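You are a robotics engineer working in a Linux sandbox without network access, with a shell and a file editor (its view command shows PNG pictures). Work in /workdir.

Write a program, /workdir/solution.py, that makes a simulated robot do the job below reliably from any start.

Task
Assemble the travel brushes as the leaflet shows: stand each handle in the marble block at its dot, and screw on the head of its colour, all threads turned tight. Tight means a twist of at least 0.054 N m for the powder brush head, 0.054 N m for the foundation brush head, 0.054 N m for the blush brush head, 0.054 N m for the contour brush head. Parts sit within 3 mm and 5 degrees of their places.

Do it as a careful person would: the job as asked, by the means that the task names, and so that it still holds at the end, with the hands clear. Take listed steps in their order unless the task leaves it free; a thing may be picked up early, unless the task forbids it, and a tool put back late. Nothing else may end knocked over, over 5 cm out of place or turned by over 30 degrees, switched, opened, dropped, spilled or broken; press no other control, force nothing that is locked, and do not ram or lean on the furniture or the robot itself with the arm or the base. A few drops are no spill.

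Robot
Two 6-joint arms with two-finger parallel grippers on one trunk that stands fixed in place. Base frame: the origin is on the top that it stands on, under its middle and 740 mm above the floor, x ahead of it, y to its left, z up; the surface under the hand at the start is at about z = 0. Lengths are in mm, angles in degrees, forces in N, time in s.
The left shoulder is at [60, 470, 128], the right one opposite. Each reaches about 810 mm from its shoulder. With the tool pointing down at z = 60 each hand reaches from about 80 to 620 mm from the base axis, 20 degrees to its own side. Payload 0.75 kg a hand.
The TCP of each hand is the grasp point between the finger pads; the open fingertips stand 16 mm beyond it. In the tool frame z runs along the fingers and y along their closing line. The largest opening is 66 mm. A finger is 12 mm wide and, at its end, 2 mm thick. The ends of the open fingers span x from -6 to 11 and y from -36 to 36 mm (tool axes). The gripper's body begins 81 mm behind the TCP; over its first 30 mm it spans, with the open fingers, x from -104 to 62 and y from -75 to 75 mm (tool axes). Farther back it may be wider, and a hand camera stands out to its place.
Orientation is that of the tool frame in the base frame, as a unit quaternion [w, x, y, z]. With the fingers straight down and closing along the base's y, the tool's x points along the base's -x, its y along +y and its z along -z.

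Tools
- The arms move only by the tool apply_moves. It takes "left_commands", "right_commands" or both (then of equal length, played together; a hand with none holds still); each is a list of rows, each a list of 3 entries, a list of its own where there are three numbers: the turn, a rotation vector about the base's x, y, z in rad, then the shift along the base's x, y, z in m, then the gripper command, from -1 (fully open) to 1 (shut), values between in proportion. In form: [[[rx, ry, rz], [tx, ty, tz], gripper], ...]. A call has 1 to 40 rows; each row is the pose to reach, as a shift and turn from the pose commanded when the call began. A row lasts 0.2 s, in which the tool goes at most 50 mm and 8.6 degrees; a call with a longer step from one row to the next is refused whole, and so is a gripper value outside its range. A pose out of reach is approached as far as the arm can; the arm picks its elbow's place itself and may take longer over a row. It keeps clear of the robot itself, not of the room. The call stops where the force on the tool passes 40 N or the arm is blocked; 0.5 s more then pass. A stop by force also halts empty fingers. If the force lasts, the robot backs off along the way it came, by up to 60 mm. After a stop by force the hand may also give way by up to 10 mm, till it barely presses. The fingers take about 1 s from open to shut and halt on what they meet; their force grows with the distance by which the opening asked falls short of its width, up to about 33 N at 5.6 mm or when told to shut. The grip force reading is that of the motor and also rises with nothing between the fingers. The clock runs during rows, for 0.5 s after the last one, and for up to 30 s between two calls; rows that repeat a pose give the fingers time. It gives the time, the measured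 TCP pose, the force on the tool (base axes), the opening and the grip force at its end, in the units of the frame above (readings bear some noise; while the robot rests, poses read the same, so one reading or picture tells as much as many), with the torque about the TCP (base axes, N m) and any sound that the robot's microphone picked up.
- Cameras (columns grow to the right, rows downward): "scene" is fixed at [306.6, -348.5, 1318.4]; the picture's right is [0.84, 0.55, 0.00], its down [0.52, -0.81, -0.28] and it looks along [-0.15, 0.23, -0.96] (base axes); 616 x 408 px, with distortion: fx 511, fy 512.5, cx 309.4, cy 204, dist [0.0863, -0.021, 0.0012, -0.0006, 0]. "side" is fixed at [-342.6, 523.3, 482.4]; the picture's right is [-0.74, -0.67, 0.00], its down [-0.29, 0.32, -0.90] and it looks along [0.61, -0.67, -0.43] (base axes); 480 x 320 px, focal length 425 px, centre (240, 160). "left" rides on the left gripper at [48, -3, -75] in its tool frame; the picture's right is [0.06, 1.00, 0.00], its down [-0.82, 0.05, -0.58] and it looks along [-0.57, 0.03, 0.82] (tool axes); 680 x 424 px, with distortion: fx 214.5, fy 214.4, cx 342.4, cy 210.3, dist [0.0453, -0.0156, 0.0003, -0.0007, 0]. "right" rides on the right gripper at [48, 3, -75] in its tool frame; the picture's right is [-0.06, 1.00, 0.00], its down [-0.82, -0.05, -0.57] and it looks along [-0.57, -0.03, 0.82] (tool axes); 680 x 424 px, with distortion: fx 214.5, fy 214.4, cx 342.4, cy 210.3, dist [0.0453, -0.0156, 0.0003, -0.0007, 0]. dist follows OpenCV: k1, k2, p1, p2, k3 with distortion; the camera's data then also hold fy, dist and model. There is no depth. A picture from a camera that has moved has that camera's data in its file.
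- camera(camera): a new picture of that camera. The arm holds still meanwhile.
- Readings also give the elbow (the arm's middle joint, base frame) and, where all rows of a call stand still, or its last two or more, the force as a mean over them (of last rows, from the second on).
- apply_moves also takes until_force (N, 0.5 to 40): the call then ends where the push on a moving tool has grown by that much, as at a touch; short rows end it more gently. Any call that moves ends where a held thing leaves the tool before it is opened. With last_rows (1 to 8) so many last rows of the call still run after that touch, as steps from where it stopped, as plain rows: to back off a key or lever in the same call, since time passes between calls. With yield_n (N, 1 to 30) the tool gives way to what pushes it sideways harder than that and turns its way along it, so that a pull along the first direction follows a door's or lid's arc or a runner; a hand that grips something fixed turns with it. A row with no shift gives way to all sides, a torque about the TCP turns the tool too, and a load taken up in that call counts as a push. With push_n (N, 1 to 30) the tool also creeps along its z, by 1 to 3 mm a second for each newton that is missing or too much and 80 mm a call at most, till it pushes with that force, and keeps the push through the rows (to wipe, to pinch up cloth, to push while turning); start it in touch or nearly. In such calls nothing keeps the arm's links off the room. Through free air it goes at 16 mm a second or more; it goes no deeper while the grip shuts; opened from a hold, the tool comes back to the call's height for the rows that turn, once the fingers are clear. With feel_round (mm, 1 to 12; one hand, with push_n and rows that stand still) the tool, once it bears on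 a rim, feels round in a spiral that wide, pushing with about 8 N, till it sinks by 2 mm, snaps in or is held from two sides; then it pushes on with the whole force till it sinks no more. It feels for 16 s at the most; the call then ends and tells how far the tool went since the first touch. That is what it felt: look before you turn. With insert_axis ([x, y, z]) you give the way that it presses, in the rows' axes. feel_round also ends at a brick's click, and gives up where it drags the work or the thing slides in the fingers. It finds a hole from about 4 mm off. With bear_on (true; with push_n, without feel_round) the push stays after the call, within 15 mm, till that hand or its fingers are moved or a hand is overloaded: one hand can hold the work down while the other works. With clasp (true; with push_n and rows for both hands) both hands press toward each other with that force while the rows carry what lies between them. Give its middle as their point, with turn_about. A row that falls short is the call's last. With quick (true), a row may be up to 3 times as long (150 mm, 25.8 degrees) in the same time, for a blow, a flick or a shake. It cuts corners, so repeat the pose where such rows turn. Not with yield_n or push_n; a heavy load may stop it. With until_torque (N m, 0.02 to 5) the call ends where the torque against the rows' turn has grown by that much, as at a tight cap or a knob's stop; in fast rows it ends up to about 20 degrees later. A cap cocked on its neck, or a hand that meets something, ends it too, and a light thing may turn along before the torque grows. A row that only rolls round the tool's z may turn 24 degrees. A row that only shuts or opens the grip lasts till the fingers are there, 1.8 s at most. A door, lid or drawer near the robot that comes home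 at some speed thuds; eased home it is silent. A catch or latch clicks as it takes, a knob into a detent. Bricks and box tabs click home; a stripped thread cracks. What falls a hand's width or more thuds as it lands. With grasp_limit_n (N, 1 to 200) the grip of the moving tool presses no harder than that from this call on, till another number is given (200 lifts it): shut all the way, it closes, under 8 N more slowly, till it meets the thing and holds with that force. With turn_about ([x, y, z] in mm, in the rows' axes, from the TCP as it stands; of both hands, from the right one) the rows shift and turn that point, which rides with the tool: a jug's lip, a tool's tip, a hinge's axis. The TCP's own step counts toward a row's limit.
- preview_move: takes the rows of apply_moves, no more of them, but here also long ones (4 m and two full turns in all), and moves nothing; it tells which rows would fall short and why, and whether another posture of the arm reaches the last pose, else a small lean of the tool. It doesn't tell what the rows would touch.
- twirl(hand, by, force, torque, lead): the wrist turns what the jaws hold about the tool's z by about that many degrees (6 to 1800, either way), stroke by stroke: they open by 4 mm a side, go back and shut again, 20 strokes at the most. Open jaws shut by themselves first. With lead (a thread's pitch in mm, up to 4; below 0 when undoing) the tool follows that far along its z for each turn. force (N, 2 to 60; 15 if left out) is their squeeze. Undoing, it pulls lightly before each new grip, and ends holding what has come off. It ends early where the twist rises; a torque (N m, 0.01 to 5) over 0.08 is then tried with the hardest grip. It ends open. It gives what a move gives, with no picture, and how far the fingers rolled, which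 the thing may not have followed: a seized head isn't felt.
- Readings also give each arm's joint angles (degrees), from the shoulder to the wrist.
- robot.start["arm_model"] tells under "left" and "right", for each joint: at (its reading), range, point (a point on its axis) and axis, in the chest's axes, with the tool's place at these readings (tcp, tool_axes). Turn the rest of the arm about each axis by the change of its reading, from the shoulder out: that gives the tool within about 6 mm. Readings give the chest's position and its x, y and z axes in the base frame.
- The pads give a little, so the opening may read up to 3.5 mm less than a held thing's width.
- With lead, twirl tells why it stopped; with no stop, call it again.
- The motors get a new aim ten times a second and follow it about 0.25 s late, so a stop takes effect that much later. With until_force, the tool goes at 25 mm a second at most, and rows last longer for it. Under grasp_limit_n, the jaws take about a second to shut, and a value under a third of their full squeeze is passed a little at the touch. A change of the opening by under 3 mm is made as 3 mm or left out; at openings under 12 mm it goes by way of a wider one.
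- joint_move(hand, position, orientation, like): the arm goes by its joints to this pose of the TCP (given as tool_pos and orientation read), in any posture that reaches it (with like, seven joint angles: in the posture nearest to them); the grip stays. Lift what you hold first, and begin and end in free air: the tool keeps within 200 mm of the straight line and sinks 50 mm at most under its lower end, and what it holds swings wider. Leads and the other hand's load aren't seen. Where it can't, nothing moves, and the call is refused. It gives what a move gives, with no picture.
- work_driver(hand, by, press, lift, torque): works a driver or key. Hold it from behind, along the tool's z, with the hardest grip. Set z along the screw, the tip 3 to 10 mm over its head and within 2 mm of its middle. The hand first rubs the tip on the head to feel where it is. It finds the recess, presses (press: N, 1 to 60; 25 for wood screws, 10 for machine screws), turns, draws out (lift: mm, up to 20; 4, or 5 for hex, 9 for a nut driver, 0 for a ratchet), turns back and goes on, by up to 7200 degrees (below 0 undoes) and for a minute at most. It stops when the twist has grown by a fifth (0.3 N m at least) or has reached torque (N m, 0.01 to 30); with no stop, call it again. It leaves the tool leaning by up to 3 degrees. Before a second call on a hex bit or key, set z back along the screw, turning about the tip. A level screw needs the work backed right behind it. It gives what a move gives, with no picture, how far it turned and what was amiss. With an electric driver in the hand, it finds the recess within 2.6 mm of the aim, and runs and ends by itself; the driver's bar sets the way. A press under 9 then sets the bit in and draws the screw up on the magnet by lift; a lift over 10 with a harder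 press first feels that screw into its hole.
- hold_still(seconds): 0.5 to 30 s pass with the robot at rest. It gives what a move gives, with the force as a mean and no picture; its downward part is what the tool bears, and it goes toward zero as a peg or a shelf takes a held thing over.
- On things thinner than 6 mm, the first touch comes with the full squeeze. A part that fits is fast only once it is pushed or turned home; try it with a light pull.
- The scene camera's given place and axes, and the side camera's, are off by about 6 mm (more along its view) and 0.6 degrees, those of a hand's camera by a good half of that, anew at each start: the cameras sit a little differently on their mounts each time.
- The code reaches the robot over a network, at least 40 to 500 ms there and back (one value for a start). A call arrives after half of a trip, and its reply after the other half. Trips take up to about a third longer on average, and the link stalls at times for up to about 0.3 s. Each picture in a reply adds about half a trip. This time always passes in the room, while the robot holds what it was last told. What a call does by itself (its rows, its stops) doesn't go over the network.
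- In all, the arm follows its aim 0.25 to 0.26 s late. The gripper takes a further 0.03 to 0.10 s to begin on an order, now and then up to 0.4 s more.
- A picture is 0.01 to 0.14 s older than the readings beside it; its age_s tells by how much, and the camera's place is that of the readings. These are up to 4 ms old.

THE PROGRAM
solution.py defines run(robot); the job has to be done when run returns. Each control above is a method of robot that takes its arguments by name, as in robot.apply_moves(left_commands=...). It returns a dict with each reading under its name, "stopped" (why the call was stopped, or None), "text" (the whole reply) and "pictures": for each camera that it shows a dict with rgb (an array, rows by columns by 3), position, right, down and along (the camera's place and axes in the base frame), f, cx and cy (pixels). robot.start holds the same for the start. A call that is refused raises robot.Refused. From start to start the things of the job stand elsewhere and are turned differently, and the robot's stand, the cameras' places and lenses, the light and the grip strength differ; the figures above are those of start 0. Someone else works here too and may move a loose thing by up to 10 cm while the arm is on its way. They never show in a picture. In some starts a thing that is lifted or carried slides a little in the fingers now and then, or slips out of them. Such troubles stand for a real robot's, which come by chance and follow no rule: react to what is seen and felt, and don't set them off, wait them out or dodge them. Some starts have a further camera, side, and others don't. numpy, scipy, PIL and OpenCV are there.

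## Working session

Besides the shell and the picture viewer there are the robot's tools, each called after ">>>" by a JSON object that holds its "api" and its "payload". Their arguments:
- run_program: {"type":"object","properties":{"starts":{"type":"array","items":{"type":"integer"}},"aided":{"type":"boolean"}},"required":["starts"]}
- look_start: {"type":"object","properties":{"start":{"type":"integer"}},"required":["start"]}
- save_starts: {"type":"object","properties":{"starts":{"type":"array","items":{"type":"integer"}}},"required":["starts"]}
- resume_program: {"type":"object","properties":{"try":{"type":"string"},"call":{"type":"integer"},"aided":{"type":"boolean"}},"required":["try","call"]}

Start 0 reads:
time: 0.0
left_tool_pos: [338.3, 106.4, 251.5]
left_orientation: [-0.004, 0.0, 1.0, 0.005]
left_contact_force: [0.9, -0.5, 0.0]
left_torque: [0.02, 0.05, 0.02]
left_opening: 66.0
left_finger_force: 0.0
left_joint angles: [52.6, 22.2, 0.0, 54.8, 0.0, 103.9, 52.5]
left_elbow: [162.0, 335.9, 382.8]
right_tool_pos: [328.0, -133.4, 224.4]
right_orientation: [-0.004, 0.003, 1.0, -0.004]
right_contact_force: [-0.2, -0.5, -0.5]
right_torque: [0.0, 0.0, 0.01]
right_opening: 66.0
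right_finger_force: 0.0
right_joint angles: [51.5, 14.6, 0.0, 71.4, 0.0, 94.7, 51.7]
right_elbow: [142.9, -365.9, 403.0]
chest position: [0.2, 0.1, 128.0]
chest axes: [[1.0, 0.0, 0.0], [0.0, 1.0, 0.0], [0.0, 0.0, 1.0]]
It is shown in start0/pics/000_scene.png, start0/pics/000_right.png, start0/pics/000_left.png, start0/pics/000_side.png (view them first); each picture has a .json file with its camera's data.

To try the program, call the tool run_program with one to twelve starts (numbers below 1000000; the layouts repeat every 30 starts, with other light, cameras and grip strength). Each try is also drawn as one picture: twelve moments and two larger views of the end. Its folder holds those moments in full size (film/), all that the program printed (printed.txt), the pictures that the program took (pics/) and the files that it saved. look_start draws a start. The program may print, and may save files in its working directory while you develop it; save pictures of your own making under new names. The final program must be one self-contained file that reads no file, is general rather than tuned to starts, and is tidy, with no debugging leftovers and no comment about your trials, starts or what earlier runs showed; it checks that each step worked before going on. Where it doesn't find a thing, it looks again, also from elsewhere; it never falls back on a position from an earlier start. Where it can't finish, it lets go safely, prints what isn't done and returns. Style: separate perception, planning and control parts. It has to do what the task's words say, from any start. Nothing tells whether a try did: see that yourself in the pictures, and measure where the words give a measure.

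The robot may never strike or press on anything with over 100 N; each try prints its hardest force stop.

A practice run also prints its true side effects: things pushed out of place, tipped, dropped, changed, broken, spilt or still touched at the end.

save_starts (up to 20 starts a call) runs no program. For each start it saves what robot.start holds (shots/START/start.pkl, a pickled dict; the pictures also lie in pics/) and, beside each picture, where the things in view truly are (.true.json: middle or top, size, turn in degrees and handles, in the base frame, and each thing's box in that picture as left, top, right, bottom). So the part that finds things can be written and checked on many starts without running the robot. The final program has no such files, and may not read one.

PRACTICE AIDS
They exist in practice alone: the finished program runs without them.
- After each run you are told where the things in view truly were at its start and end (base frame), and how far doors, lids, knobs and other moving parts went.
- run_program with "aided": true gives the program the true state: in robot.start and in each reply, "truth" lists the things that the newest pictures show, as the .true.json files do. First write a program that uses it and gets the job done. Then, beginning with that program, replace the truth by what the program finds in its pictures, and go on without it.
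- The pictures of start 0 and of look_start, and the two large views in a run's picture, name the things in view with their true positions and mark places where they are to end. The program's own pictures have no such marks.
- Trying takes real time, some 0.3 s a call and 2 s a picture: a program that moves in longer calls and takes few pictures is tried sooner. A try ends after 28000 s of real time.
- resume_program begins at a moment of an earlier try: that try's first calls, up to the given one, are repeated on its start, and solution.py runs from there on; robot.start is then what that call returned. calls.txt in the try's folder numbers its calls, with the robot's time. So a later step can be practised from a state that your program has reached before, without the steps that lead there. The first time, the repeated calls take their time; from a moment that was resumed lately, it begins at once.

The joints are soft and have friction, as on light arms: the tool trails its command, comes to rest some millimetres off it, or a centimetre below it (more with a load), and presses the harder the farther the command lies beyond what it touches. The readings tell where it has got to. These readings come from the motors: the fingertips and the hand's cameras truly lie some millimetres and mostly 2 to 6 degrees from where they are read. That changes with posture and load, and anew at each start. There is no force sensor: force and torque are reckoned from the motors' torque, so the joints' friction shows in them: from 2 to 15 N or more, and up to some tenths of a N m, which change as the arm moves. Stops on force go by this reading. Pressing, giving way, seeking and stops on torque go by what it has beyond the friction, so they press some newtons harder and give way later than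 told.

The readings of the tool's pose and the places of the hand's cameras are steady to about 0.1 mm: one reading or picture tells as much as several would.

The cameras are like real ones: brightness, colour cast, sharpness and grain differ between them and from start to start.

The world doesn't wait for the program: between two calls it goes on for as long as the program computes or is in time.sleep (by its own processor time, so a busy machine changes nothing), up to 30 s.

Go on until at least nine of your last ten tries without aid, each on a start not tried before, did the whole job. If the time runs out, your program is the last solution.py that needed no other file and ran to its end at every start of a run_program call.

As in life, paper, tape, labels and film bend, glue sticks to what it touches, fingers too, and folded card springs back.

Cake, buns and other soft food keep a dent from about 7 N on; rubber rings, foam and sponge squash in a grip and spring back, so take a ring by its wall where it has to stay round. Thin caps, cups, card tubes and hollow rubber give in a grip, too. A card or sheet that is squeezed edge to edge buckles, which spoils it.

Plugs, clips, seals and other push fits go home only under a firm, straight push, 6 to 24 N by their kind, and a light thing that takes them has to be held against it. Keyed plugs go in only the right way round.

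```bash
cd /workdir; ls -laR . | head -60; nproc; free -g; python3 -c "import numpy, scipy, cv2, PIL; print(numpy.__version__, scipy.__version__, cv2.__version__, PIL.__version__)"; python3 --version
```

```text
.:
total 16
drwxr-xr-x  4 agent agent 4096 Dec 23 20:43 .
drwxr-xr-x 22 root  root  4096 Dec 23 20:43 ..
drwxr-xr-x  2 agent agent 4096 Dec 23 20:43 pics
drwxr-xr-x  3 agent agent 4096 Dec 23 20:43 start0

./pics:
total 8
drwxr-xr-x 2 agent agent 4096 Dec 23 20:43 .
drwxr-xr-x 4 agent agent 4096 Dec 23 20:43 ..

./start0:
total 12
drwxr-xr-x 3 agent agent 4096 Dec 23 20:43 .
drwxr-xr-x 4 agent agent 4096 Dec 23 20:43 ..
drwxr-xr-x 2 agent agent 4096 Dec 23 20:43 pics

./start0/pics:
total 1448
drwxr-xr-x 2 agent agent   4096 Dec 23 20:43 .
drwxr-xr-x 3 agent agent   4096 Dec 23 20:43 ..
-rw-r--r-- 1 agent agent    274 Jan  1  1970 000_left.json
-rw-r--r-- 1 agent agent 431186 Jan  1  1970 000_left.png
-rw-r--r-- 1 agent agent    275 Jan  1  1970 000_right.json
-rw-r--r-- 1 agent agent 386845 Jan  1  1970 000_right.png
-rw-r--r-- 1 agent agent    274 Jan  1  1970 000_scene.json
-rw-r--r-- 1 agent agent 392216 Jan  1  1970 000_scene.png
-rw-r--r-- 1 agent agent    197 Jan  1  1970 000_side.json
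-rw-r--r-- 1 agent agent 239599 Jan  1  1970 000_side.png
2
               total        used        free      shared  buff/cache   available
Mem:               3           0           3           0           0           3
Swap:              0           0           0
2.3.5 1.16.1 4.12.0 12.3.0
Python 3.13.15
```

View /workdir/start0/pics/000_scene.png

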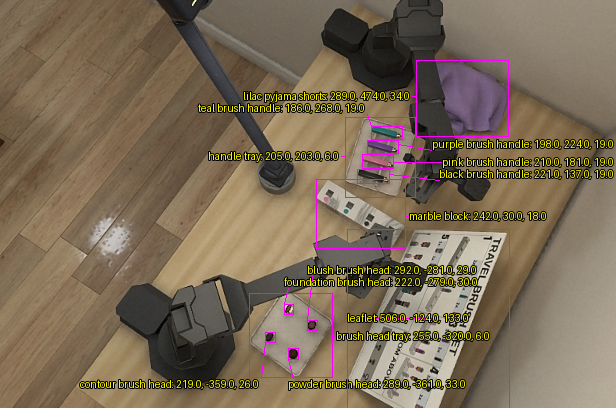

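View /workdir/start0/pics/000_right.png

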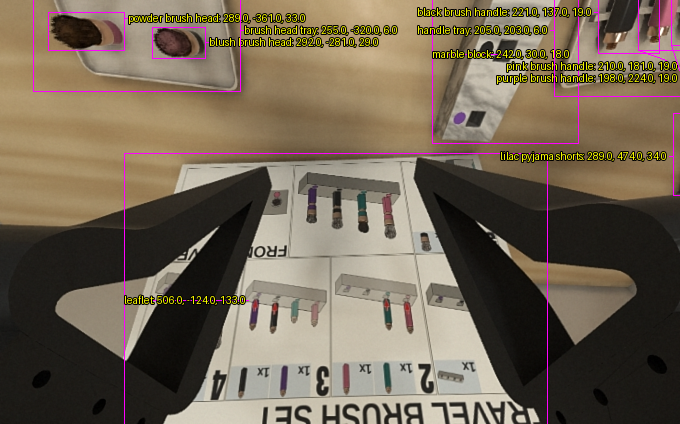

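View /workdir/start0/pics/000_left.png

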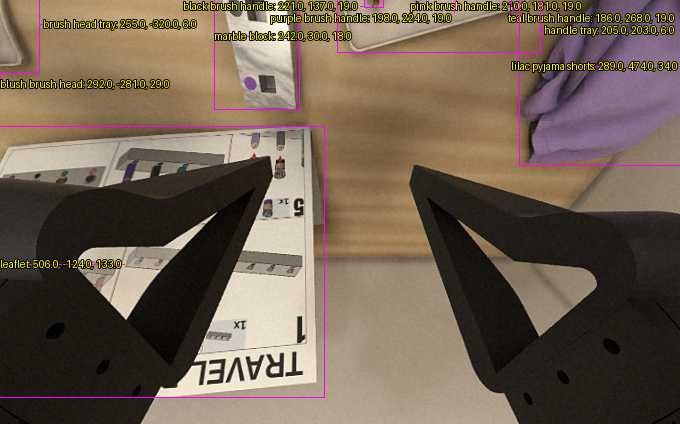

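View /workdir/start0/pics/000_side.png

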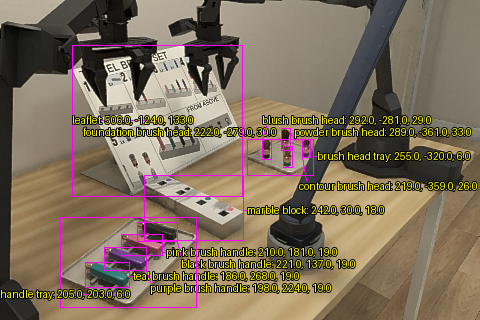

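>>> {"api": "save_starts", "payload": {"starts": [0,1,2,3,4,5,6,7,8,9,10,11,12,13,14,15,16,17,18,19]}}

```text
shots/0: start.pkl, pics/000_scene.true.json, pics/000_right.true.json, pics/000_left.true.json, pics/000_side.true.json
shots/1: start.pkl, pics/000_scene.true.json, pics/000_right.true.json, pics/000_left.true.json, pics/000_side.true.json
shots/2: start.pkl, pics/000_scene.true.json, pics/000_right.true.json, pics/000_left.true.json, pics/000_side.true.json
shots/3: start.pkl, pics/000_scene.true.json, pics/000_right.true.json, pics/000_left.true.json, pics/000_side.true.json
shots/4: start.pkl, pics/000_scene.true.json, pics/000_right.true.json, pics/000_left.true.json, pics/000_side.true.json
shots/5: start.pkl, pics/000_scene.true.json, pics/000_right.true.json, pics/000_left.true.json, pics/000_side.true.json
shots/6: start.pkl, pics/000_scene.true.json, pics/000_right.true.json, pics/000_left.true.json, pics/000_side.true.json
shots/7: start.pkl, pics/000_scene.true.json, pics/000_right.true.json, pics/000_left.true.json, pics/000_side.true.json
shots/8: start.pkl, pics/000_scene.true.json, pics/000_right.true.json, pics/000_left.true.json, pics/000_side.true.json
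shots/9: start.pkl, pics/000_scene.true.json, pics/000_right.true.json, pics/000_left.true.json, pics/000_side.true.json
shots/10: start.pkl, pics/000_scene.true.json, pics/000_right.true.json, pics/000_left.true.json, pics/000_side.true.json
shots/11: start.pkl, pics/000_scene.true.json, pics/000_right.true.json, pics/000_left.true.json, pics/000_side.true.json
shots/12: start.pkl, pics/000_scene.true.json, pics/000_right.true.json, pics/000_left.true.json, pics/000_side.true.json
shots/13: start.pkl, pics/000_scene.true.json, pics/000_right.true.json, pics/000_left.true.json, pics/000_side.true.json
shots/14: start.pkl, pics/000_scene.true.json, pics/000_right.true.json, pics/000_left.true.json, pics/000_side.true.json
shots/15: start.pkl, pics/000_scene.true.json, pics/000_right.true.json, pics/000_left.true.json, pics/000_side.true.json
shots/16: start.pkl, pics/000_scene.true.json, pics/000_right.true.json, pics/000_left.true.json, pics/000_side.true.json
shots/17: start.pkl, pics/000_scene.true.json, pics/000_right.true.json, pics/000_left.true.json, pics/000_side.true.json
shots/18: start.pkl, pics/000_scene.true.json, pics/000_right.true.json, pics/000_left.true.json, pics/000_side.true.json
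shots/19: start.pkl, pics/000_scene.true.json, pics/000_right.true.json, pics/000_left.true.json, pics/000_side.true.json
```

```bash
cd /workdir; cat start0/pics/*.json; ls -R shots | head -40
```

```text
{"position": [290.6, 102.3, 326.8], "right": [-0.0586, 0.9982, 0.0116], "down": [0.8212, 0.0416, 0.5691], "along": [0.5676, 0.0428, -0.8222], "f": 214.5, "cx": 342.4, "cy": 210.3, "fy": 214.4, "dist": [0.0453, -0.0156, 0.0003, -0.0007, 0], "model": "radial", "age_s": 0.044}{"position": [281.0, -129.3, 298.8], "right": [0.0644, 0.9979, -0.009], "down": [0.8204, -0.0477, 0.5698], "along": [0.5681, -0.0441, -0.8218], "f": 214.5, "cx": 342.4, "cy": 210.3, "fy": 214.4, "dist": [0.0453, -0.0156, 0.0003, -0.0007, 0], "model": "radial", "age_s": 0.04}{"position": [306.6, -348.5, 1318.4], "right": [0.8383, 0.5452, 0.0], "down": [0.5238, -0.8053, -0.2777], "along": [-0.1514, 0.2328, -0.9607], "f": 511.0, "cx": 309.4, "cy": 204.0, "fy": 512.5, "dist": [0.0863, -0.021, 0.0012, -0.0006, 0], "model": "radial", "age_s": 0.119}{"position": [-342.6, 523.3, 482.4], "right": [-0.7419, -0.6705, 0.0], "down": [-0.2871, 0.3177, -0.9037], "along": [0.6059, -0.6705, -0.4282], "f": 424.7, "cx": 240.0, "cy": 160.0, "age_s": 0.071}shots:
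0
1
10
11
12
13
14
15
16
17
18
19
2
3
4
5
6
7
8
9

shots/0:
pics
start.pkl

shots/0/pics:
000_left.json
000_left.png
000_left.true.json
000_right.json
000_right.png
000_right.true.json
000_scene.json
000_scene.png
000_scene.true.json
000_side.json
000_side.png
000_side.true.json
```

>>> {"api": "save_starts", "payload": {"starts": [20,21,22,23,24,25,26,27,28,29]}}

```text
shots/20: start.pkl, pics/000_scene.true.json, pics/000_right.true.json, pics/000_left.true.json, pics/000_side.true.json
shots/21: start.pkl, pics/000_scene.true.json, pics/000_right.true.json, pics/000_left.true.json, pics/000_side.true.json
shots/22: start.pkl, pics/000_scene.true.json, pics/000_right.true.json, pics/000_left.true.json, pics/000_side.true.json
shots/23: start.pkl, pics/000_scene.true.json, pics/000_right.true.json, pics/000_left.true.json, pics/000_side.true.json
shots/24: start.pkl, pics/000_scene.true.json, pics/000_right.true.json, pics/000_left.true.json, pics/000_side.true.json
shots/25: start.pkl, pics/000_scene.true.json, pics/000_right.true.json, pics/000_left.true.json, pics/000_side.true.json
shots/26: start.pkl, pics/000_scene.true.json, pics/000_right.true.json, pics/000_left.true.json, pics/000_side.true.json
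shots/27: start.pkl, pics/000_scene.true.json, pics/000_right.true.json, pics/000_left.true.json, pics/000_side.true.json
shots/28: start.pkl, pics/000_scene.true.json, pics/000_right.true.json, pics/000_left.true.json, pics/000_side.true.json
shots/29: start.pkl, pics/000_scene.true.json, pics/000_right.true.json, pics/000_left.true.json, pics/000_side.true.json
```

```bash
cd /workdir; cat shots/0/pics/000_scene.true.json; echo; python3 -c "
import pickle
s=pickle.load(open('shots/0/start.pkl','rb'))
for k,v in s.items():
    if k!='pictures': print(k, ':', v)
for k,v in s['pictures'].items():
    print(k,{a:(b if a!='rgb' else b.shape) for a,b in v.items()})
"
```

```text
{"time_s": 0.0, "things": [{"name": "marble block", "centre": [242.0, 30.0, 18.0], "size": [236.0, 60.0, 36.0], "yaw": 1.0, "tilt": 0, "foot_top_z": [0.0, 36.0], "box": [316, 179, 405, 248]}, {"name": "pink brush handle", "centre": [210.0, 181.0, 19.0], "size": [16.0, 16.0, 85.0], "yaw": -75.0, "tilt": 90, "foot_top_z": [11.0, 27.0], "box": [362, 154, 393, 168]}, {"name": "teal brush handle", "centre": [186.0, 268.0, 19.0], "size": [16.0, 16.0, 85.0], "yaw": -75.0, "tilt": 90, "foot_top_z": [11.0, 27.0], "box": [371, 126, 402, 139]}, {"name": "black brush handle", "centre": [221.0, 137.0, 19.0], "size": [16.0, 16.0, 85.0], "yaw": -75.0, "tilt": 90, "foot_top_z": [11.0, 27.0], "box": [357, 169, 389, 183]}, {"name": "purple brush handle", "centre": [198.0, 224.0, 19.0], "size": [16.0, 16.0, 85.0], "yaw": -75.0, "tilt": 90, "foot_top_z": [11.0, 27.0], "box": [367, 140, 398, 153]}, {"name": "powder brush head", "centre": [289.0, -361.0, 33.0], "size": [25.0, 24.0, 57.0], "yaw": -91.0, "tilt": 0, "foot_top_z": [4.0, 61.0], "box": [288, 348, 298, 359]}, {"name": "foundation brush head", "centre": [222.0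, -279.0, 30.0], "size": [25.0, 22.0, 52.0], "yaw": -91.0, "tilt": 0, "foot_top_z": [4.0, 56.0], "box": [284, 304, 293, 314]}, {"name": "blush brush head", "centre": [292.0, -281.0, 29.0], "size": [25.0, 22.0, 50.0], "yaw": -91.0, "tilt": 0, "foot_top_z": [4.0, 55.0], "box": [307, 320, 317, 330]}, {"name": "contour brush head", "centre": [219.0, -359.0, 26.0], "size": [25.0, 22.0, 45.0], "yaw": -91.0, "tilt": 0, "foot_top_z": [4.0, 49.0], "box": [265, 332, 275, 342]}, {"name": "leaflet", "centre": [506.0, -124.0, 133.0], "size": [420.0, 193.0, 265.0], "yaw": -84.0, "tilt": 0, "foot_top_z": [0.0, 265.0], "box": [347, 229, 509, 411]}, {"name": "handle tray", "centre": [205.0, 203.0, 6.0], "size": [200.0, 150.0, 11.0], "yaw": -75.0, "tilt": 0, "foot_top_z": [0.0, 11.0], "box": [345, 117, 415, 197]}, {"name": "brush head tray", "centre": [255.0, -320.0, 6.0], "size": [160.0, 150.0, 11.0], "yaw": -91.0, "tilt": 0, "foot_top_z": [0.0, 11.0], "box": [249, 293, 332, 377]}, {"name": "lilac pyjama shorts", "centre": [289.0, 474.0, 34.0], "corners": [[184.0, 529.0, 1.0], [215.0, 381.0, 34.0], [438.0, 436.0, 2.0], [413.0, 555.0, 3.0]], "top_z": 115.0, "own_corners": [[279.0, 428.0, 1.0], [408.0, 437.0, 1.0], [408.0, 541.0, 5.0], [259.0, 567.0, 2.0]], "lies_open": 0.18, "neck": [365.0, 494.0, 1.0], "box": [416, 60, 508, 136]}]}
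stopped : None
text : time: 0.0
left_tool_pos: [338.3, 106.4, 251.5]
left_orientation: [-0.004, 0.0, 1.0, 0.005]
left_contact_force: [0.9, -0.5, 0.0]
left_torque: [0.02, 0.05, 0.02]
left_opening: 66.0
left_finger_force: 0.0
left_joint angles: [52.6, 22.2, 0.0, 54.8, 0.0, 103.9, 52.5]
left_elbow: [162.0, 335.9, 382.8]
right_tool_pos: [328.0, -133.4, 224.4]
right_orientation: [-0.004, 0.003, 1.0, -0.004]
right_contact_force: [-0.2, -0.5, -0.5]
right_torque: [0.0, 0.0, 0.01]
right_opening: 66.0
right_finger_force: 0.0
right_joint angles: [51.5, 14.6, 0.0, 71.4, 0.0, 94.7, 51.7]
right_elbow: [142.9, -365.9, 403.0]
chest position: [0.2, 0.1, 128.0]
chest axes: [[1.0, 0.0, 0.0], [0.0, 1.0, 0.0], [0.0, 0.0, 1.0]]
time : 0.0
left_tool_pos : [338.3, 106.4, 251.5]
left_orientation : [-0.004, 0.0, 1.0, 0.005]
left_contact_force : [0.9, -0.5, 0.0]
left_torque : [0.02, 0.05, 0.02]
left_opening : 66.0
left_finger_force : 0.0
left_joint angles : [52.6, 22.2, 0.0, 54.8, 0.0, 103.9, 52.5]
left_elbow : [162.0, 335.9, 382.8]
right_tool_pos : [328.0, -133.4, 224.4]
right_orientation : [-0.004, 0.003, 1.0, -0.004]
right_contact_force : [-0.2, -0.5, -0.5]
right_torque : [0.0, 0.0, 0.01]
right_opening : 66.0
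right_finger_force : 0.0
right_joint angles : [51.5, 14.6, 0.0, 71.4, 0.0, 94.7, 51.7]
right_elbow : [142.9, -365.9, 403.0]
chest position : [0.2, 0.1, 128.0]
chest axes : [[1.0, 0.0, 0.0], [0.0, 1.0, 0.0], [0.0, 0.0, 1.0]]
arm_model : {'left': {'at': [52.58, 22.16, 0.0, 54.76, 0.03, 103.87, 52.49], 'range': [[-175.0, 175.0], [-104.0, 70.0], [0.0, 0.0], [2.0, 178.0], [-175.0, 175.0], [-105.0, 126.0], [-175.0, 175.0]], 'point': [[60.0, 470.0, -48.0], [60.0, 470.0, 0.0], [60.0, 470.0, 0.0], [162.3, 336.4, 255.4], [280.7, 181.6, 300.7], [339.8, 104.3, 323.4], [338.9, 105.4, 218.6]], 'axis': [[0.0, 0.0, -1.0], [0.7942, 0.6077, 0.0], [0.0, 0.0, 0.0], [0.7942, 0.6077, 0.0], [-0.5919, 0.7735, -0.2265], [0.7942, 0.6076, -0.0006], [0.0088, -0.0105, 0.9999]], 'slides': [False, False, False, False, False, False, False], 'tcp': [338.2, 106.4, 123.6], 'tool_axes': [[-1.0, 0.0008, 0.008], [0.0009, 0.9999, 0.0105], [-0.008, 0.0105, -0.9999]]}, 'right': {'at': [51.45, 14.63, 0.0, 71.37, 0.05, 94.69, 51.68], 'range': [[-175.0, 175.0], [-104.0, 70.0], [0.0, 0.0], [2.0, 178.0], [-175.0, 175.0], [-105.0, 126.0], [-175.0, 175.0]], 'point': [[60.0, -470.0, -48.0], [60.0, -470.0, 0.0], [60.0, -470.0, 0.0], [143.1, -365.7, 275.3], [267.5, -209.6, 289.2], [329.6, -131.6, 296.2], [328.8, -132.5, 191.5]], 'axis': [[0.0, 0.0, 1.0], [-0.7821, 0.6231, 0.0], [0.0, 0.0, 0.0], [-0.7821, 0.6231, 0.0], [0.6216, 0.7802, 0.0698], [-0.7821, 0.6231, 0.0008], [-0.0081, -0.0089, -0.9999]], 'slides': [False, False, False, False, False, False, False], 'tcp': [328.1, -133.4, 96.5], 'tool_axes': [[-1.0, 0.0047, 0.0073], [0.0046, 1.0, -0.0089], [-0.0073, -0.0089, -0.9999]]}}
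scene {'position': array([ 306.6, -348.5, 1318.4]), 'right': array([0.8383, 0.5452, 0.    ]), 'down': array([ 0.5238, -0.8053, -0.2777]), 'along': array([-0.1514,  0.2328, -0.9607]), 'f': 511.0, 'cx': 309.4, 'cy': 204.0, 'fy': 512.5, 'dist': array([ 0.0863, -0.021 ,  0.0012, -0.0006,  0.    ]), 'model': 'radial', 'age_s': 0.119, 'rgb': (408, 616, 3)}
right {'position': array([ 281. , -129.3,  298.8]), 'right': array([ 0.0644,  0.9979, -0.009 ]), 'down': array([ 0.8204, -0.0477,  0.5698]), 'along': array([ 0.5681, -0.0441, -0.8218]), 'f': 214.5, 'cx': 342.4, 'cy': 210.3, 'fy': 214.4, 'dist': array([ 0.0453, -0.0156,  0.0003, -0.0007,  0.    ]), 'model': 'radial', 'age_s': 0.04, 'rgb': (424, 680, 3)}
left {'position': array([290.6, 102.3, 326.8]), 'right': array([-0.0586,  0.9982,  0.0116]), 'down': array([0.8212, 0.0416, 0.5691]), 'along': array([ 0.5676,  0.0428, -0.8222]), 'f': 214.5, 'cx': 342.4, 'cy': 210.3, 'fy': 214.4, 'dist': array([ 0.0453, -0.0156,  0.0003, -0.0007,  0.    ]), 'model': 'radial', 'age_s': 0.044, 'rgb': (424, 680, 3)}
side {'position': array([-342.6,  523.3,  482.4]), 'right': array([-0.7419, -0.6705,  0.    ]), 'down': array([-0.2871,  0.3177, -0.9037]), 'along': array([ 0.6059, -0.6705, -0.4282]), 'f': 424.7, 'cx': 240.0, 'cy': 160.0, 'age_s': 0.071, 'rgb': (320, 480, 3)}
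```

```bash
cd /workdir; mkdir -p dev view; cat > dev/mont.py <<'E'
import sys, cv2, numpy as np
def mont(files, cols, out, scale=1.0, labels=None):
    ims=[cv2.imread(f) if isinstance(f,str) else f for f in files]
    ims=[i for i in ims if i is not None]
    ims=[cv2.resize(i,None,fx=scale,fy=scale,interpolation=cv2.INTER_CUBIC if scale>1 else cv2.INTER_AREA) for i in ims]
    h=max(i.shape[0] for i in ims); w=max(i.shape[1] for i in ims)
    rows=(len(ims)+cols-1)//cols
    M=np.zeros((rows*h,cols*w,3),np.uint8)
    for k,i in enumerate(ims):
        r,c=divmod(k,cols); M[r*h:r*h+i.shape[0],c*w:c*w+i.shape[1]]=i
        if labels: cv2.putText(M,str(labels[k]),(c*w+4,r*h+16),0,0.55,(0,255,255),2)
    cv2.imwrite(out,M)
if __name__=='__main__':
    mont(sys.argv[4:],int(sys.argv[2]),sys.argv[1],float(sys.argv[3]),[f.split('/')[-1][:-4] for f in sys.argv[4:]])
E
python3 - <<'E'
import sys; sys.path.insert(0,'dev')
from mont import mont
mont([f'shots/{i}/pics/000_scene.png' for i in range(0,9)],3,'view/a.png',1,list(range(9)))
mont([f'shots/{i}/pics/000_scene.png' for i in range(9,18)],3,'view/b.png',1,list(range(9,18)))
import json,pickle
for i in range(30):
    t={}
    for c in ['scene','left','right','side']:
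        try:
            for x in json.load(open(f'shots/{i}/pics/000_{c}.true.json'))['things']: t[x['name']]=x
        except FileNotFoundError: pass
    s=pickle.load(open(f'shots/{i}/start.pkl','rb'))
    print('==',i,list(s['pictures']), s['left_tool_pos'], s['right_tool_pos'], s['chest position'], s['pictures']['scene']['position'], s['pictures']['scene']['f'], s['pictures']['left']['f'])
    print('; '.join(f"{n.replace(' brush','')} {[int(v) for v in x['centre']]} {x.get('yaw')}" for n,x in t.items()))
E
```

```text
== 0 ['scene', 'right', 'left', 'side'] [338.3, 106.4, 251.5] [328.0, -133.4, 224.4] [0.2, 0.1, 128.0] [ 306.6 -348.5 1318.4] 511.0 214.5
marble block [242, 30, 18] 1.0; pink handle [210, 181, 19] -75.0; teal handle [186, 268, 19] -75.0; black handle [221, 137, 19] -75.0; purple handle [198, 224, 19] -75.0; powder head [289, -361, 33] -91.0; foundation head [222, -279, 30] -91.0; blush head [292, -281, 29] -91.0; contour head [219, -359, 26] -91.0; leaflet [506, -124, 133] -84.0; handle tray [205, 203, 6] -75.0; brush head tray [255, -320, 6] -91.0; lilac pyjama shorts [289, 474, 34] None
== 1 ['scene', 'right', 'left', 'side'] [344.0, 82.8, 223.0] [319.0, -153.9, 225.1] [-0.1, 0.1, 127.8] [ 180.  -410.3 1316. ] 532.6 214.5
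marble block [252, -60, 18] 108.0; pink handle [275, 193, 19] -80.0; teal handle [260, 282, 19] -80.0; black handle [283, 149, 19] -80.0; purple handle [267, 238, 19] -80.0; powder head [354, -323, 33] -87.0; foundation head [281, -246, 30] -87.0; blush head [351, -243, 29] -87.0; contour head [285, -326, 26] -87.0; leaflet [526, -160, 133] -87.0; brush head tray [318, -285, 6] -87.0; handle tray [273, 216, 6] -80.0; lilac pyjama shorts [339, 474, 34] None
== 2 ['scene', 'right', 'left', 'side'] [340.2, 97.6, 224.0] [292.0, -200.1, 275.2] [-0.0, -0.1, 127.9] [-159.8  175.1 1284.1] 532.6 214.5
marble block [252, -50, 18] -30.0; pink handle [257, 190, 19] -71.0; teal handle [228, 275, 19] -71.0; black handle [271, 147, 19] -71.0; purple handle [243, 232, 19] -71.0; powder head [335, -354, 33] -92.0; foundation head [268, -271, 30] -92.0; blush head [338, -274, 29] -92.0; contour head [265, -351, 26] -92.0; handle tray [251, 211, 6] -71.0; brush head tray [301, -312, 6] -92.0; leaflet [539, -116, 133] -76.0; lilac pyjama shorts [339, 474, 34] None
== 3 ['scene', 'right', 'left', 'side'] [329.9, 373.7, 261.4] [289.8, -14.8, 222.6] [0.0, -0.1, 128.1] [-13.3 249.7 989.9] 352.6 214.5
marble block [206, 140, 18] -179.0; pink handle [215, 282, 19] -84.0; teal handle [206, 372, 19] -84.0; black handle [220, 238, 19] -84.0; purple handle [211, 327, 19] -84.0; powder head [293, -266, 33] -81.0; foundation head [211, -198, 30] -81.0; blush head [280, -187, 29] -81.0; contour head [224, -277, 26] -81.0; leaflet [531, -35, 133] -88.0; handle tray [214, 305, 6] -84.0; brush head tray [252, -232, 6] -81.0; lilac pyjama shorts [289, 574, 34] None
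== 4 ['scene', 'right', 'left', 'side'] [350.8, 49.7, 221.5] [306.9, -177.5, 276.4] [0.0, 0.0, 127.9] [-124.7   39.9 1000.6] 503.5 214.5
marble block [269, -60, 18] -64.0; pink handle [200, 175, 19] -79.0; teal handle [183, 263, 19] -79.0; black handle [209, 130, 19] -79.0; purple handle [192, 219, 19] -79.0; powder head [279, -330, 33] -88.0; foundation head [206, -253, 30] -88.0; blush head [276, -250, 29] -88.0; contour head [209, -333, 26] -88.0; leaflet [486, -184, 133] -83.0; brush head tray [243, -291, 6] -88.0; handle tray [198, 197, 6] -79.0
== 5 ['scene', 'right', 'left', 'side'] [337.6, 107.1, 223.7] [327.5, -134.4, 224.4] [-0.0, -0.0, 128.0] [ 270.4 -310.1  958. ] 374.9 214.5
marble block [283, -25, 18] 41.0; pink handle [265, 245, 19] -88.0; teal handle [262, 335, 19] -88.0; black handle [266, 200, 19] -88.0; purple handle [264, 290, 19] -88.0; powder head [351, -325, 33] -88.0; foundation head [279, -246, 30] -88.0; blush head [349, -245, 29] -88.0; contour head [281, -326, 26] -88.0; brush head tray [315, -286, 6] -88.0; leaflet [562, 14, 133] -80.0; handle tray [266, 267, 6] -88.0
== 6 ['scene', 'right', 'left', 'side'] [394.9, 371.6, 257.8] [288.9, -28.2, 248.0] [-0.1, 0.1, 128.0] [-52.9 146.  962.6] 512.5 214.5
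marble block [223, 38, 18] 72.0; pink handle [208, 289, 19] -107.0; teal handle [234, 375, 19] -107.0; black handle [195, 246, 19] -107.0; purple handle [221, 332, 19] -107.0; powder head [285, -230, 33] -90.0; foundation head [215, -150, 30] -90.0; blush head [285, -150, 29] -90.0; contour head [215, -230, 26] -90.0; leaflet [482, 43, 133] -79.0; brush head tray [250, -190, 6] -90.0; handle tray [216, 310, 6] -107.0; lilac pyjama shorts [289, 574, 34] None
== 7 ['scene', 'right', 'left', 'side'] [344.8, 80.9, 223.8] [315.9, -160.8, 225.2] [0.0, -0.0, 128.0] [-35.8 234.8 982.3] 380.1 214.5
marble block [227, -28, 18] -174.0; pink handle [209, 185, 19] -86.0; teal handle [203, 275, 19] -86.0; black handle [212, 140, 19] -86.0; purple handle [206, 230, 19] -86.0; powder head [296, -328, 33] -94.0; foundation head [232, -244, 30] -94.0; blush head [301, -248, 29] -94.0; contour head [226, -324, 26] -94.0; leaflet [504, -28, 133] -101.0; brush head tray [264, -286, 6] -94.0; handle tray [209, 207, 6] -86.0; lilac pyjama shorts [289, 474, 34] None
== 8 ['scene', 'right', 'left', 'side'] [308.0, 176.1, 272.8] [338.8, -100.9, 224.4] [-0.0, 0.2, 128.0] [  49.6  207.1 1018.3] 380.6 214.5
marble block [279, 23, 18] 142.0; pink handle [280, 238, 19] -82.0; teal handle [268, 327, 19] -82.0; black handle [287, 193, 19] -82.0; purple handle [274, 282, 19] -82.0; powder head [338, -280, 33] -88.0; foundation head [265, -203, 30] -88.0; blush head [335, -200, 29] -88.0; contour head [268, -283, 26] -88.0; brush head tray [302, -241, 6] -88.0; leaflet [553, 29, 133] -105.0; handle tray [279, 260, 6] -82.0; lilac pyjama shorts [339, 524, 34] None
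== 9 ['scene', 'right', 'left', 'side'] [345.2, 81.8, 223.3] [373.7, -271.4, 226.0] [0.1, 0.1, 128.0] [  74.7   68.6 1011.6] 348.0 214.5
marble block [217, -24, 18] 20.0; pink handle [217, 183, 19] -86.0; teal handle [211, 273, 19] -86.0; black handle [220, 138, 19] -86.0; purple handle [214, 228, 19] -86.0; powder head [294, -343, 33] -83.0; foundation head [215, -272, 30] -83.0; blush head [285, -263, 29] -83.0; contour head [225, -351, 26] -83.0; brush head tray [255, -307, 6] -83.0; leaflet [503, -71, 133] -90.0; handle tray [217, 205, 6] -86.0; lilac pyjama shorts [289, 474, 34] None
== 10 ['scene', 'right', 'left', 'side'] [340.0, 99.4, 223.4] [365.5, -258.4, 255.2] [-0.0, 0.1, 128.0] [ 69.4 181.2 989.7] 366.1 214.5
marble block [263, -65, 18] 14.0; pink handle [288, 184, 19] -95.0; teal handle [295, 273, 19] -95.0; black handle [284, 139, 19] -95.0; purple handle [291, 229, 19] -95.0; powder head [335, -330, 33] -90.0; foundation head [265, -250, 30] -90.0; blush head [335, -250, 29] -90.0; contour head [265, -330, 26] -90.0; handle tray [291, 206, 6] -95.0; brush head tray [300, -290, 6] -90.0; leaflet [542, -50, 133] -102.0; lilac pyjama shorts [339, 474, 34] None
== 11 ['scene', 'right', 'left', 'side'] [341.9, 93.2, 223.5] [323.0, -145.0, 225.2] [-0.1, -0.1, 127.8] [-27.7  22.9 976.3] 503.5 214.5
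marble block [230, -13, 18] -168.0; pink handle [195, 189, 19] -94.0; teal handle [201, 279, 19] -94.0; black handle [191, 144, 19] -94.0; purple handle [198, 234, 19] -94.0; powder head [287, -359, 33] -97.0; foundation head [227, -271, 30] -97.0; blush head [297, -280, 29] -97.0; contour head [218, -350, 26] -97.0; leaflet [522, -30, 133] -79.0; brush head tray [257, -315, 6] -97.0; handle tray [198, 211, 6] -94.0; lilac pyjama shorts [289, 474, 34] None
== 12 ['scene', 'right', 'left', 'side'] [328.9, 132.1, 260.4] [339.2, -100.2, 223.7] [0.1, 0.0, 128.1] [  12.5   -7.6 1022.5] 505.3 214.5
marble block [256, 13, 18] 138.0; pink handle [260, 239, 19] -83.0; teal handle [249, 329, 19] -83.0; black handle [266, 195, 19] -83.0; purple handle [255, 284, 19] -83.0; powder head [330, -311, 33] -96.0; foundation head [268, -224, 30] -96.0; blush head [337, -231, 29] -96.0; contour head [260, -304, 26] -96.0; leaflet [535, -85, 133] -96.0; brush head tray [299, -267, 6] -96.0; handle tray [259, 262, 6] -83.0
== 13 ['scene', 'right', 'left', 'side'] [279.8, 217.9, 315.1] [352.1, -40.3, 222.6] [-0.0, -0.1, 127.9] [-32.8 -78.  923.8] 454.3 214.5
marble block [272, 22, 18] 171.0; pink handle [299, 282, 19] -94.0; teal handle [305, 372, 19] -94.0; black handle [296, 237, 19] -94.0; purple handle [302, 327, 19] -94.0; powder head [348, -188, 33] -87.0; foundation head [275, -111, 30] -87.0; blush head [345, -108, 29] -87.0; contour head [279, -191, 26] -87.0; leaflet [517, 20, 133] -87.0; brush head tray [312, -150, 6] -87.0; handle tray [302, 305, 6] -94.0
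== 14 ['scene', 'right', 'left', 'side'] [335.9, 112.6, 223.0] [357.4, -217.7, 224.5] [0.0, -0.1, 128.0] [-52.9 210.7 980.6] 381.0 214.5
marble block [233, -57, 18] -103.0; pink handle [181, 175, 19] -88.0; teal handle [179, 265, 19] -88.0; black handle [182, 130, 19] -88.0; purple handle [180, 220, 19] -88.0; powder head [298, -332, 33] -89.0; foundation head [227, -254, 30] -89.0; blush head [297, -252, 29] -89.0; contour head [228, -334, 26] -89.0; leaflet [544, -176, 133] -94.0; brush head tray [263, -293, 6] -89.0; handle tray [182, 198, 6] -88.0; lilac pyjama shorts [289, 474, 34] None
== 15 ['scene', 'right', 'left', 'side'] [334.0, 118.5, 223.5] [349.9, -230.0, 224.5] [0.0, -0.1, 127.9] [ 155.5   14.9 1008.4] 372.3 214.5
marble block [286, -60, 18] -83.0; pink handle [260, 191, 19] -84.0; teal handle [250, 280, 19] -84.0; black handle [264, 146, 19] -84.0; purple handle [255, 236, 19] -84.0; powder head [351, -366, 33] -89.0; foundation head [279, -287, 30] -89.0; blush head [349, -286, 29] -89.0; contour head [281, -367, 26] -89.0; brush head tray [315, -326, 6] -89.0; handle tray [259, 214, 6] -84.0; leaflet [554, -104, 133] -76.0; lilac pyjama shorts [339, 474, 34] None
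== 16 ['scene', 'right', 'left', 'side'] [333.3, 120.5, 224.6] [366.8, -200.4, 225.5] [-0.1, -0.0, 127.9] [-28.1  69.1 970.4] 471.2 214.5
marble block [200, -36, 18] -80.0; pink handle [253, 183, 19] -91.0; teal handle [255, 273, 19] -91.0; black handle [252, 139, 19] -91.0; purple handle [254, 228, 19] -91.0; powder head [294, -306, 33] -85.0; foundation head [217, -233, 30] -85.0; blush head [286, -227, 29] -85.0; contour head [224, -313, 26] -85.0; leaflet [473, -15, 133] -97.0; handle tray [255, 206, 6] -91.0; brush head tray [255, -270, 6] -85.0; lilac pyjama shorts [289, 474, 34] None
== 17 ['scene', 'right', 'left', 'side'] [314.5, 276.5, 314.6] [284.3, -57.3, 256.3] [0.2, -0.0, 127.9] [-34.6 152.9 976. ] 532.6 214.5
marble block [283, 44, 18] 53.0; pink handle [278, 278, 19] -98.0; teal handle [291, 367, 19] -98.0; black handle [272, 233, 19] -98.0; purple handle [284, 322, 19] -98.0; powder head [344, -205, 33] -90.0; foundation head [274, -125, 30] -90.0; blush head [344, -125, 29] -90.0; contour head [274, -205, 26] -90.0; brush head tray [309, -165, 6] -90.0; handle tray [283, 300, 6] -98.0; leaflet [563, 90, 133] -104.0; lilac pyjama shorts [339, 574, 34] None
== 18 ['scene', 'right', 'left', 'side'] [319.3, 153.6, 224.8] [335.9, -111.4, 244.6] [-0.0, 0.1, 128.2] [-216.6 -198.  1297.8] 532.6 214.5
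marble block [238, 41, 18] -143.0; pink handle [236, 240, 19] -88.0; teal handle [234, 330, 19] -88.0; black handle [238, 195, 19] -88.0; purple handle [235, 285, 19] -88.0; powder head [302, -313, 33] -84.0; foundation head [224, -241, 30] -84.0; blush head [294, -233, 29] -84.0; contour head [233, -321, 26] -84.0; leaflet [495, -17, 133] -92.0; handle tray [237, 262, 6] -88.0; brush head tray [263, -277, 6] -84.0; lilac pyjama shorts [289, 524, 34] None
== 19 ['scene', 'right', 'left', 'side'] [335.7, 113.1, 224.6] [373.6, -261.5, 224.7] [0.1, 0.1, 128.0] [-106.7  -76.4 1307.4] 532.6 214.5
marble block [294, -58, 18] -64.0; pink handle [253, 176, 19] -108.0; teal handle [281, 261, 19] -108.0; black handle [240, 133, 19] -108.0; purple handle [267, 218, 19] -108.0; powder head [343, -342, 33] -95.0; foundation head [281, -256, 30] -95.0; blush head [350, -262, 29] -95.0; contour head [274, -336, 26] -95.0; brush head tray [312, -299, 6] -95.0; handle tray [262, 197, 6] -108.0; leaflet [558, -123, 133] -91.0; lilac pyjama shorts [339, 474, 34] None
== 20 ['scene', 'right', 'left', 'side'] [332.4, 123.7, 224.4] [310.2, -171.6, 272.2] [-0.2, 0.0, 128.2] [-78.1 -90.2 962.8] 492.3 214.5
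marble block [209, -31, 18] 16.0; pink handle [197, 183, 19] -121.0; teal handle [243, 260, 19] -121.0; black handle [173, 144, 19] -121.0; purple handle [220, 221, 19] -121.0; powder head [291, -310, 33] -83.0; foundation head [211, -240, 30] -83.0; blush head [280, -231, 29] -83.0; contour head [221, -319, 26] -83.0; handle tray [210, 201, 6] -121.0; leaflet [476, -81, 133] -98.0; brush head tray [251, -275, 6] -83.0; lilac pyjama shorts [289, 474, 34] None
== 21 ['scene', 'right', 'left', 'side'] [325.3, 141.4, 223.4] [324.8, -141.1, 245.6] [-0.1, 0.1, 127.8] [  14.    89.9 1022.9] 472.0 214.5
marble block [229, -47, 18] -92.0; pink handle [215, 194, 19] -91.0; teal handle [217, 284, 19] -91.0; black handle [214, 149, 19] -91.0; purple handle [216, 239, 19] -91.0; powder head [294, -315, 33] -90.0; foundation head [225, -234, 30] -90.0; blush head [295, -235, 29] -90.0; contour head [224, -314, 26] -90.0; handle tray [217, 217, 6] -91.0; brush head tray [259, -275, 6] -90.0; leaflet [541, -12, 133] -100.0; lilac pyjama shorts [289, 474, 33] None
== 22 ['scene', 'right', 'left', 'side'] [346.9, 72.2, 223.8] [331.6, -255.4, 272.5] [-0.1, 0.1, 128.2] [ -82.1  -36.8 1000.6] 530.7 214.5
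marble block [228, -70, 18] 140.0; pink handle [217, 173, 19] -81.0; teal handle [203, 262, 19] -81.0; black handle [224, 129, 19] -81.0; purple handle [210, 218, 19] -81.0; powder head [293, -331, 33] -98.0; foundation head [234, -242, 30] -98.0; blush head [303, -252, 29] -98.0; contour head [223, -322, 26] -98.0; brush head tray [263, -287, 6] -98.0; handle tray [215, 196, 6] -81.0; leaflet [532, -156, 133] -98.0; lilac pyjama shorts [289, 474, 33] None
== 23 ['scene', 'right', 'left', 'side'] [350.9, 50.6, 223.3] [289.2, -205.3, 283.4] [-0.0, 0.0, 128.0] [-69.8 -19.9 967.7] 481.4 214.5
marble block [237, -69, 18] -130.0; pink handle [226, 187, 19] -91.0; teal handle [228, 277, 19] -91.0; black handle [225, 142, 19] -91.0; purple handle [227, 232, 19] -91.0; powder head [296, -352, 33] -85.0; foundation head [219, -278, 30] -85.0; blush head [289, -272, 29] -85.0; contour head [226, -358, 26] -85.0; leaflet [523, -18, 133] -78.0; handle tray [228, 210, 6] -91.0; brush head tray [258, -315, 6] -85.0
== 24 ['scene', 'right', 'left', 'side'] [285.7, 52.7, 269.5] [301.8, -186.0, 268.0] [-0.1, -0.1, 127.9] [   2.6 -286.9  976. ] 424.8 214.5
marble block [264, -64, 18] -84.0; pink handle [217, 191, 19] -91.0; teal handle [218, 281, 19] -91.0; black handle [216, 146, 19] -91.0; purple handle [217, 236, 19] -91.0; powder head [290, -336, 33] -92.0; foundation head [222, -254, 30] -92.0; blush head [292, -257, 29] -92.0; contour head [220, -334, 26] -92.0; brush head tray [256, -295, 6] -92.0; leaflet [538, -151, 133] -80.0; handle tray [218, 213, 6] -91.0
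== 25 ['scene', 'right', 'left', 'side'] [339.3, 101.4, 223.8] [299.1, -189.0, 294.8] [-0.0, -0.0, 128.0] [-47.8 -43.9 984. ] 460.8 214.5
marble block [202, -48, 18] 117.0; pink handle [228, 188, 19] -97.0; teal handle [238, 277, 19] -97.0; black handle [223, 143, 19] -97.0; purple handle [233, 233, 19] -97.0; powder head [280, -344, 33] -92.0; foundation head [213, -261, 30] -92.0; blush head [283, -264, 29] -92.0; contour head [210, -341, 26] -92.0; handle tray [232, 210, 6] -97.0; leaflet [548, -86, 133] -90.0; brush head tray [247, -302, 6] -92.0; lilac pyjama shorts [289, 474, 34] None
== 26 ['scene', 'right', 'left', 'side'] [281.3, 70.1, 275.5] [328.4, -132.5, 224.6] [-0.1, 0.1, 128.0] [-98.6  31.2 991.2] 532.6 214.5
marble block [205, -41, 18] -32.0; pink handle [246, 190, 19] -91.0; teal handle [248, 280, 19] -91.0; black handle [245, 145, 19] -91.0; purple handle [247, 235, 19] -91.0; powder head [301, -305, 33] -92.0; foundation head [233, -224, 30] -92.0; blush head [303, -225, 29] -92.0; contour head [231, -303, 26] -92.0; leaflet [495, -176, 133] -92.0; brush head tray [267, -264, 6] -92.0; handle tray [248, 212, 6] -91.0
== 27 ['scene', 'right', 'left', 'side'] [344.6, 83.6, 222.4] [360.3, -213.2, 224.7] [0.0, -0.1, 128.0] [  58.  -117.  1041.8] 425.1 214.5
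marble block [246, -48, 18] -91.0; pink handle [237, 183, 19] -85.0; teal handle [229, 273, 19] -85.0; black handle [241, 138, 19] -85.0; purple handle [233, 228, 19] -85.0; powder head [284, -372, 33] -101.0; foundation head [230, -280, 30] -101.0; blush head [298, -293, 29] -101.0; contour head [215, -359, 26] -101.0; leaflet [534, -75, 133] -97.0; brush head tray [257, -326, 6] -101.0; handle tray [237, 206, 6] -85.0; lilac pyjama shorts [289, 474, 34] None
== 28 ['scene', 'right', 'left', 'side'] [319.5, 270.3, 254.4] [289.9, -9.0, 223.1] [0.1, -0.1, 128.1] [ 261.4  -15.7 1034.1] 389.1 214.5
marble block [205, 106, 18] 4.0; pink handle [235, 294, 19] -88.0; teal handle [232, 384, 19] -88.0; black handle [237, 249, 19] -88.0; purple handle [233, 339, 19] -88.0; powder head [295, -245, 33] -85.0; foundation head [218, -171, 30] -85.0; blush head [288, -165, 29] -85.0; contour head [225, -251, 26] -85.0; handle tray [236, 317, 6] -88.0; brush head tray [257, -208, 6] -85.0; leaflet [549, 83, 133] -92.0; lilac pyjama shorts [289, 574, 34] None
== 29 ['scene', 'right', 'left', 'side'] [335.7, 112.2, 223.0] [362.6, -208.5, 223.4] [-0.0, 0.1, 128.1] [  52.4  -87.5 1013.7] 405.4 214.5
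marble block [259, -40, 18] -95.0; pink handle [220, 184, 19] -98.0; teal handle [233, 273, 19] -98.0; black handle [213, 139, 19] -98.0; purple handle [226, 228, 19] -98.0; powder head [299, -345, 33] -85.0; foundation head [222, -272, 30] -85.0; blush head [292, -266, 29] -85.0; contour head [229, -351, 26] -85.0; leaflet [540, -89, 133] -90.0; brush head tray [260, -309, 6] -85.0; handle tray [224, 206, 6] -98.0; lilac pyjama shorts [289, 474, 34] None
```

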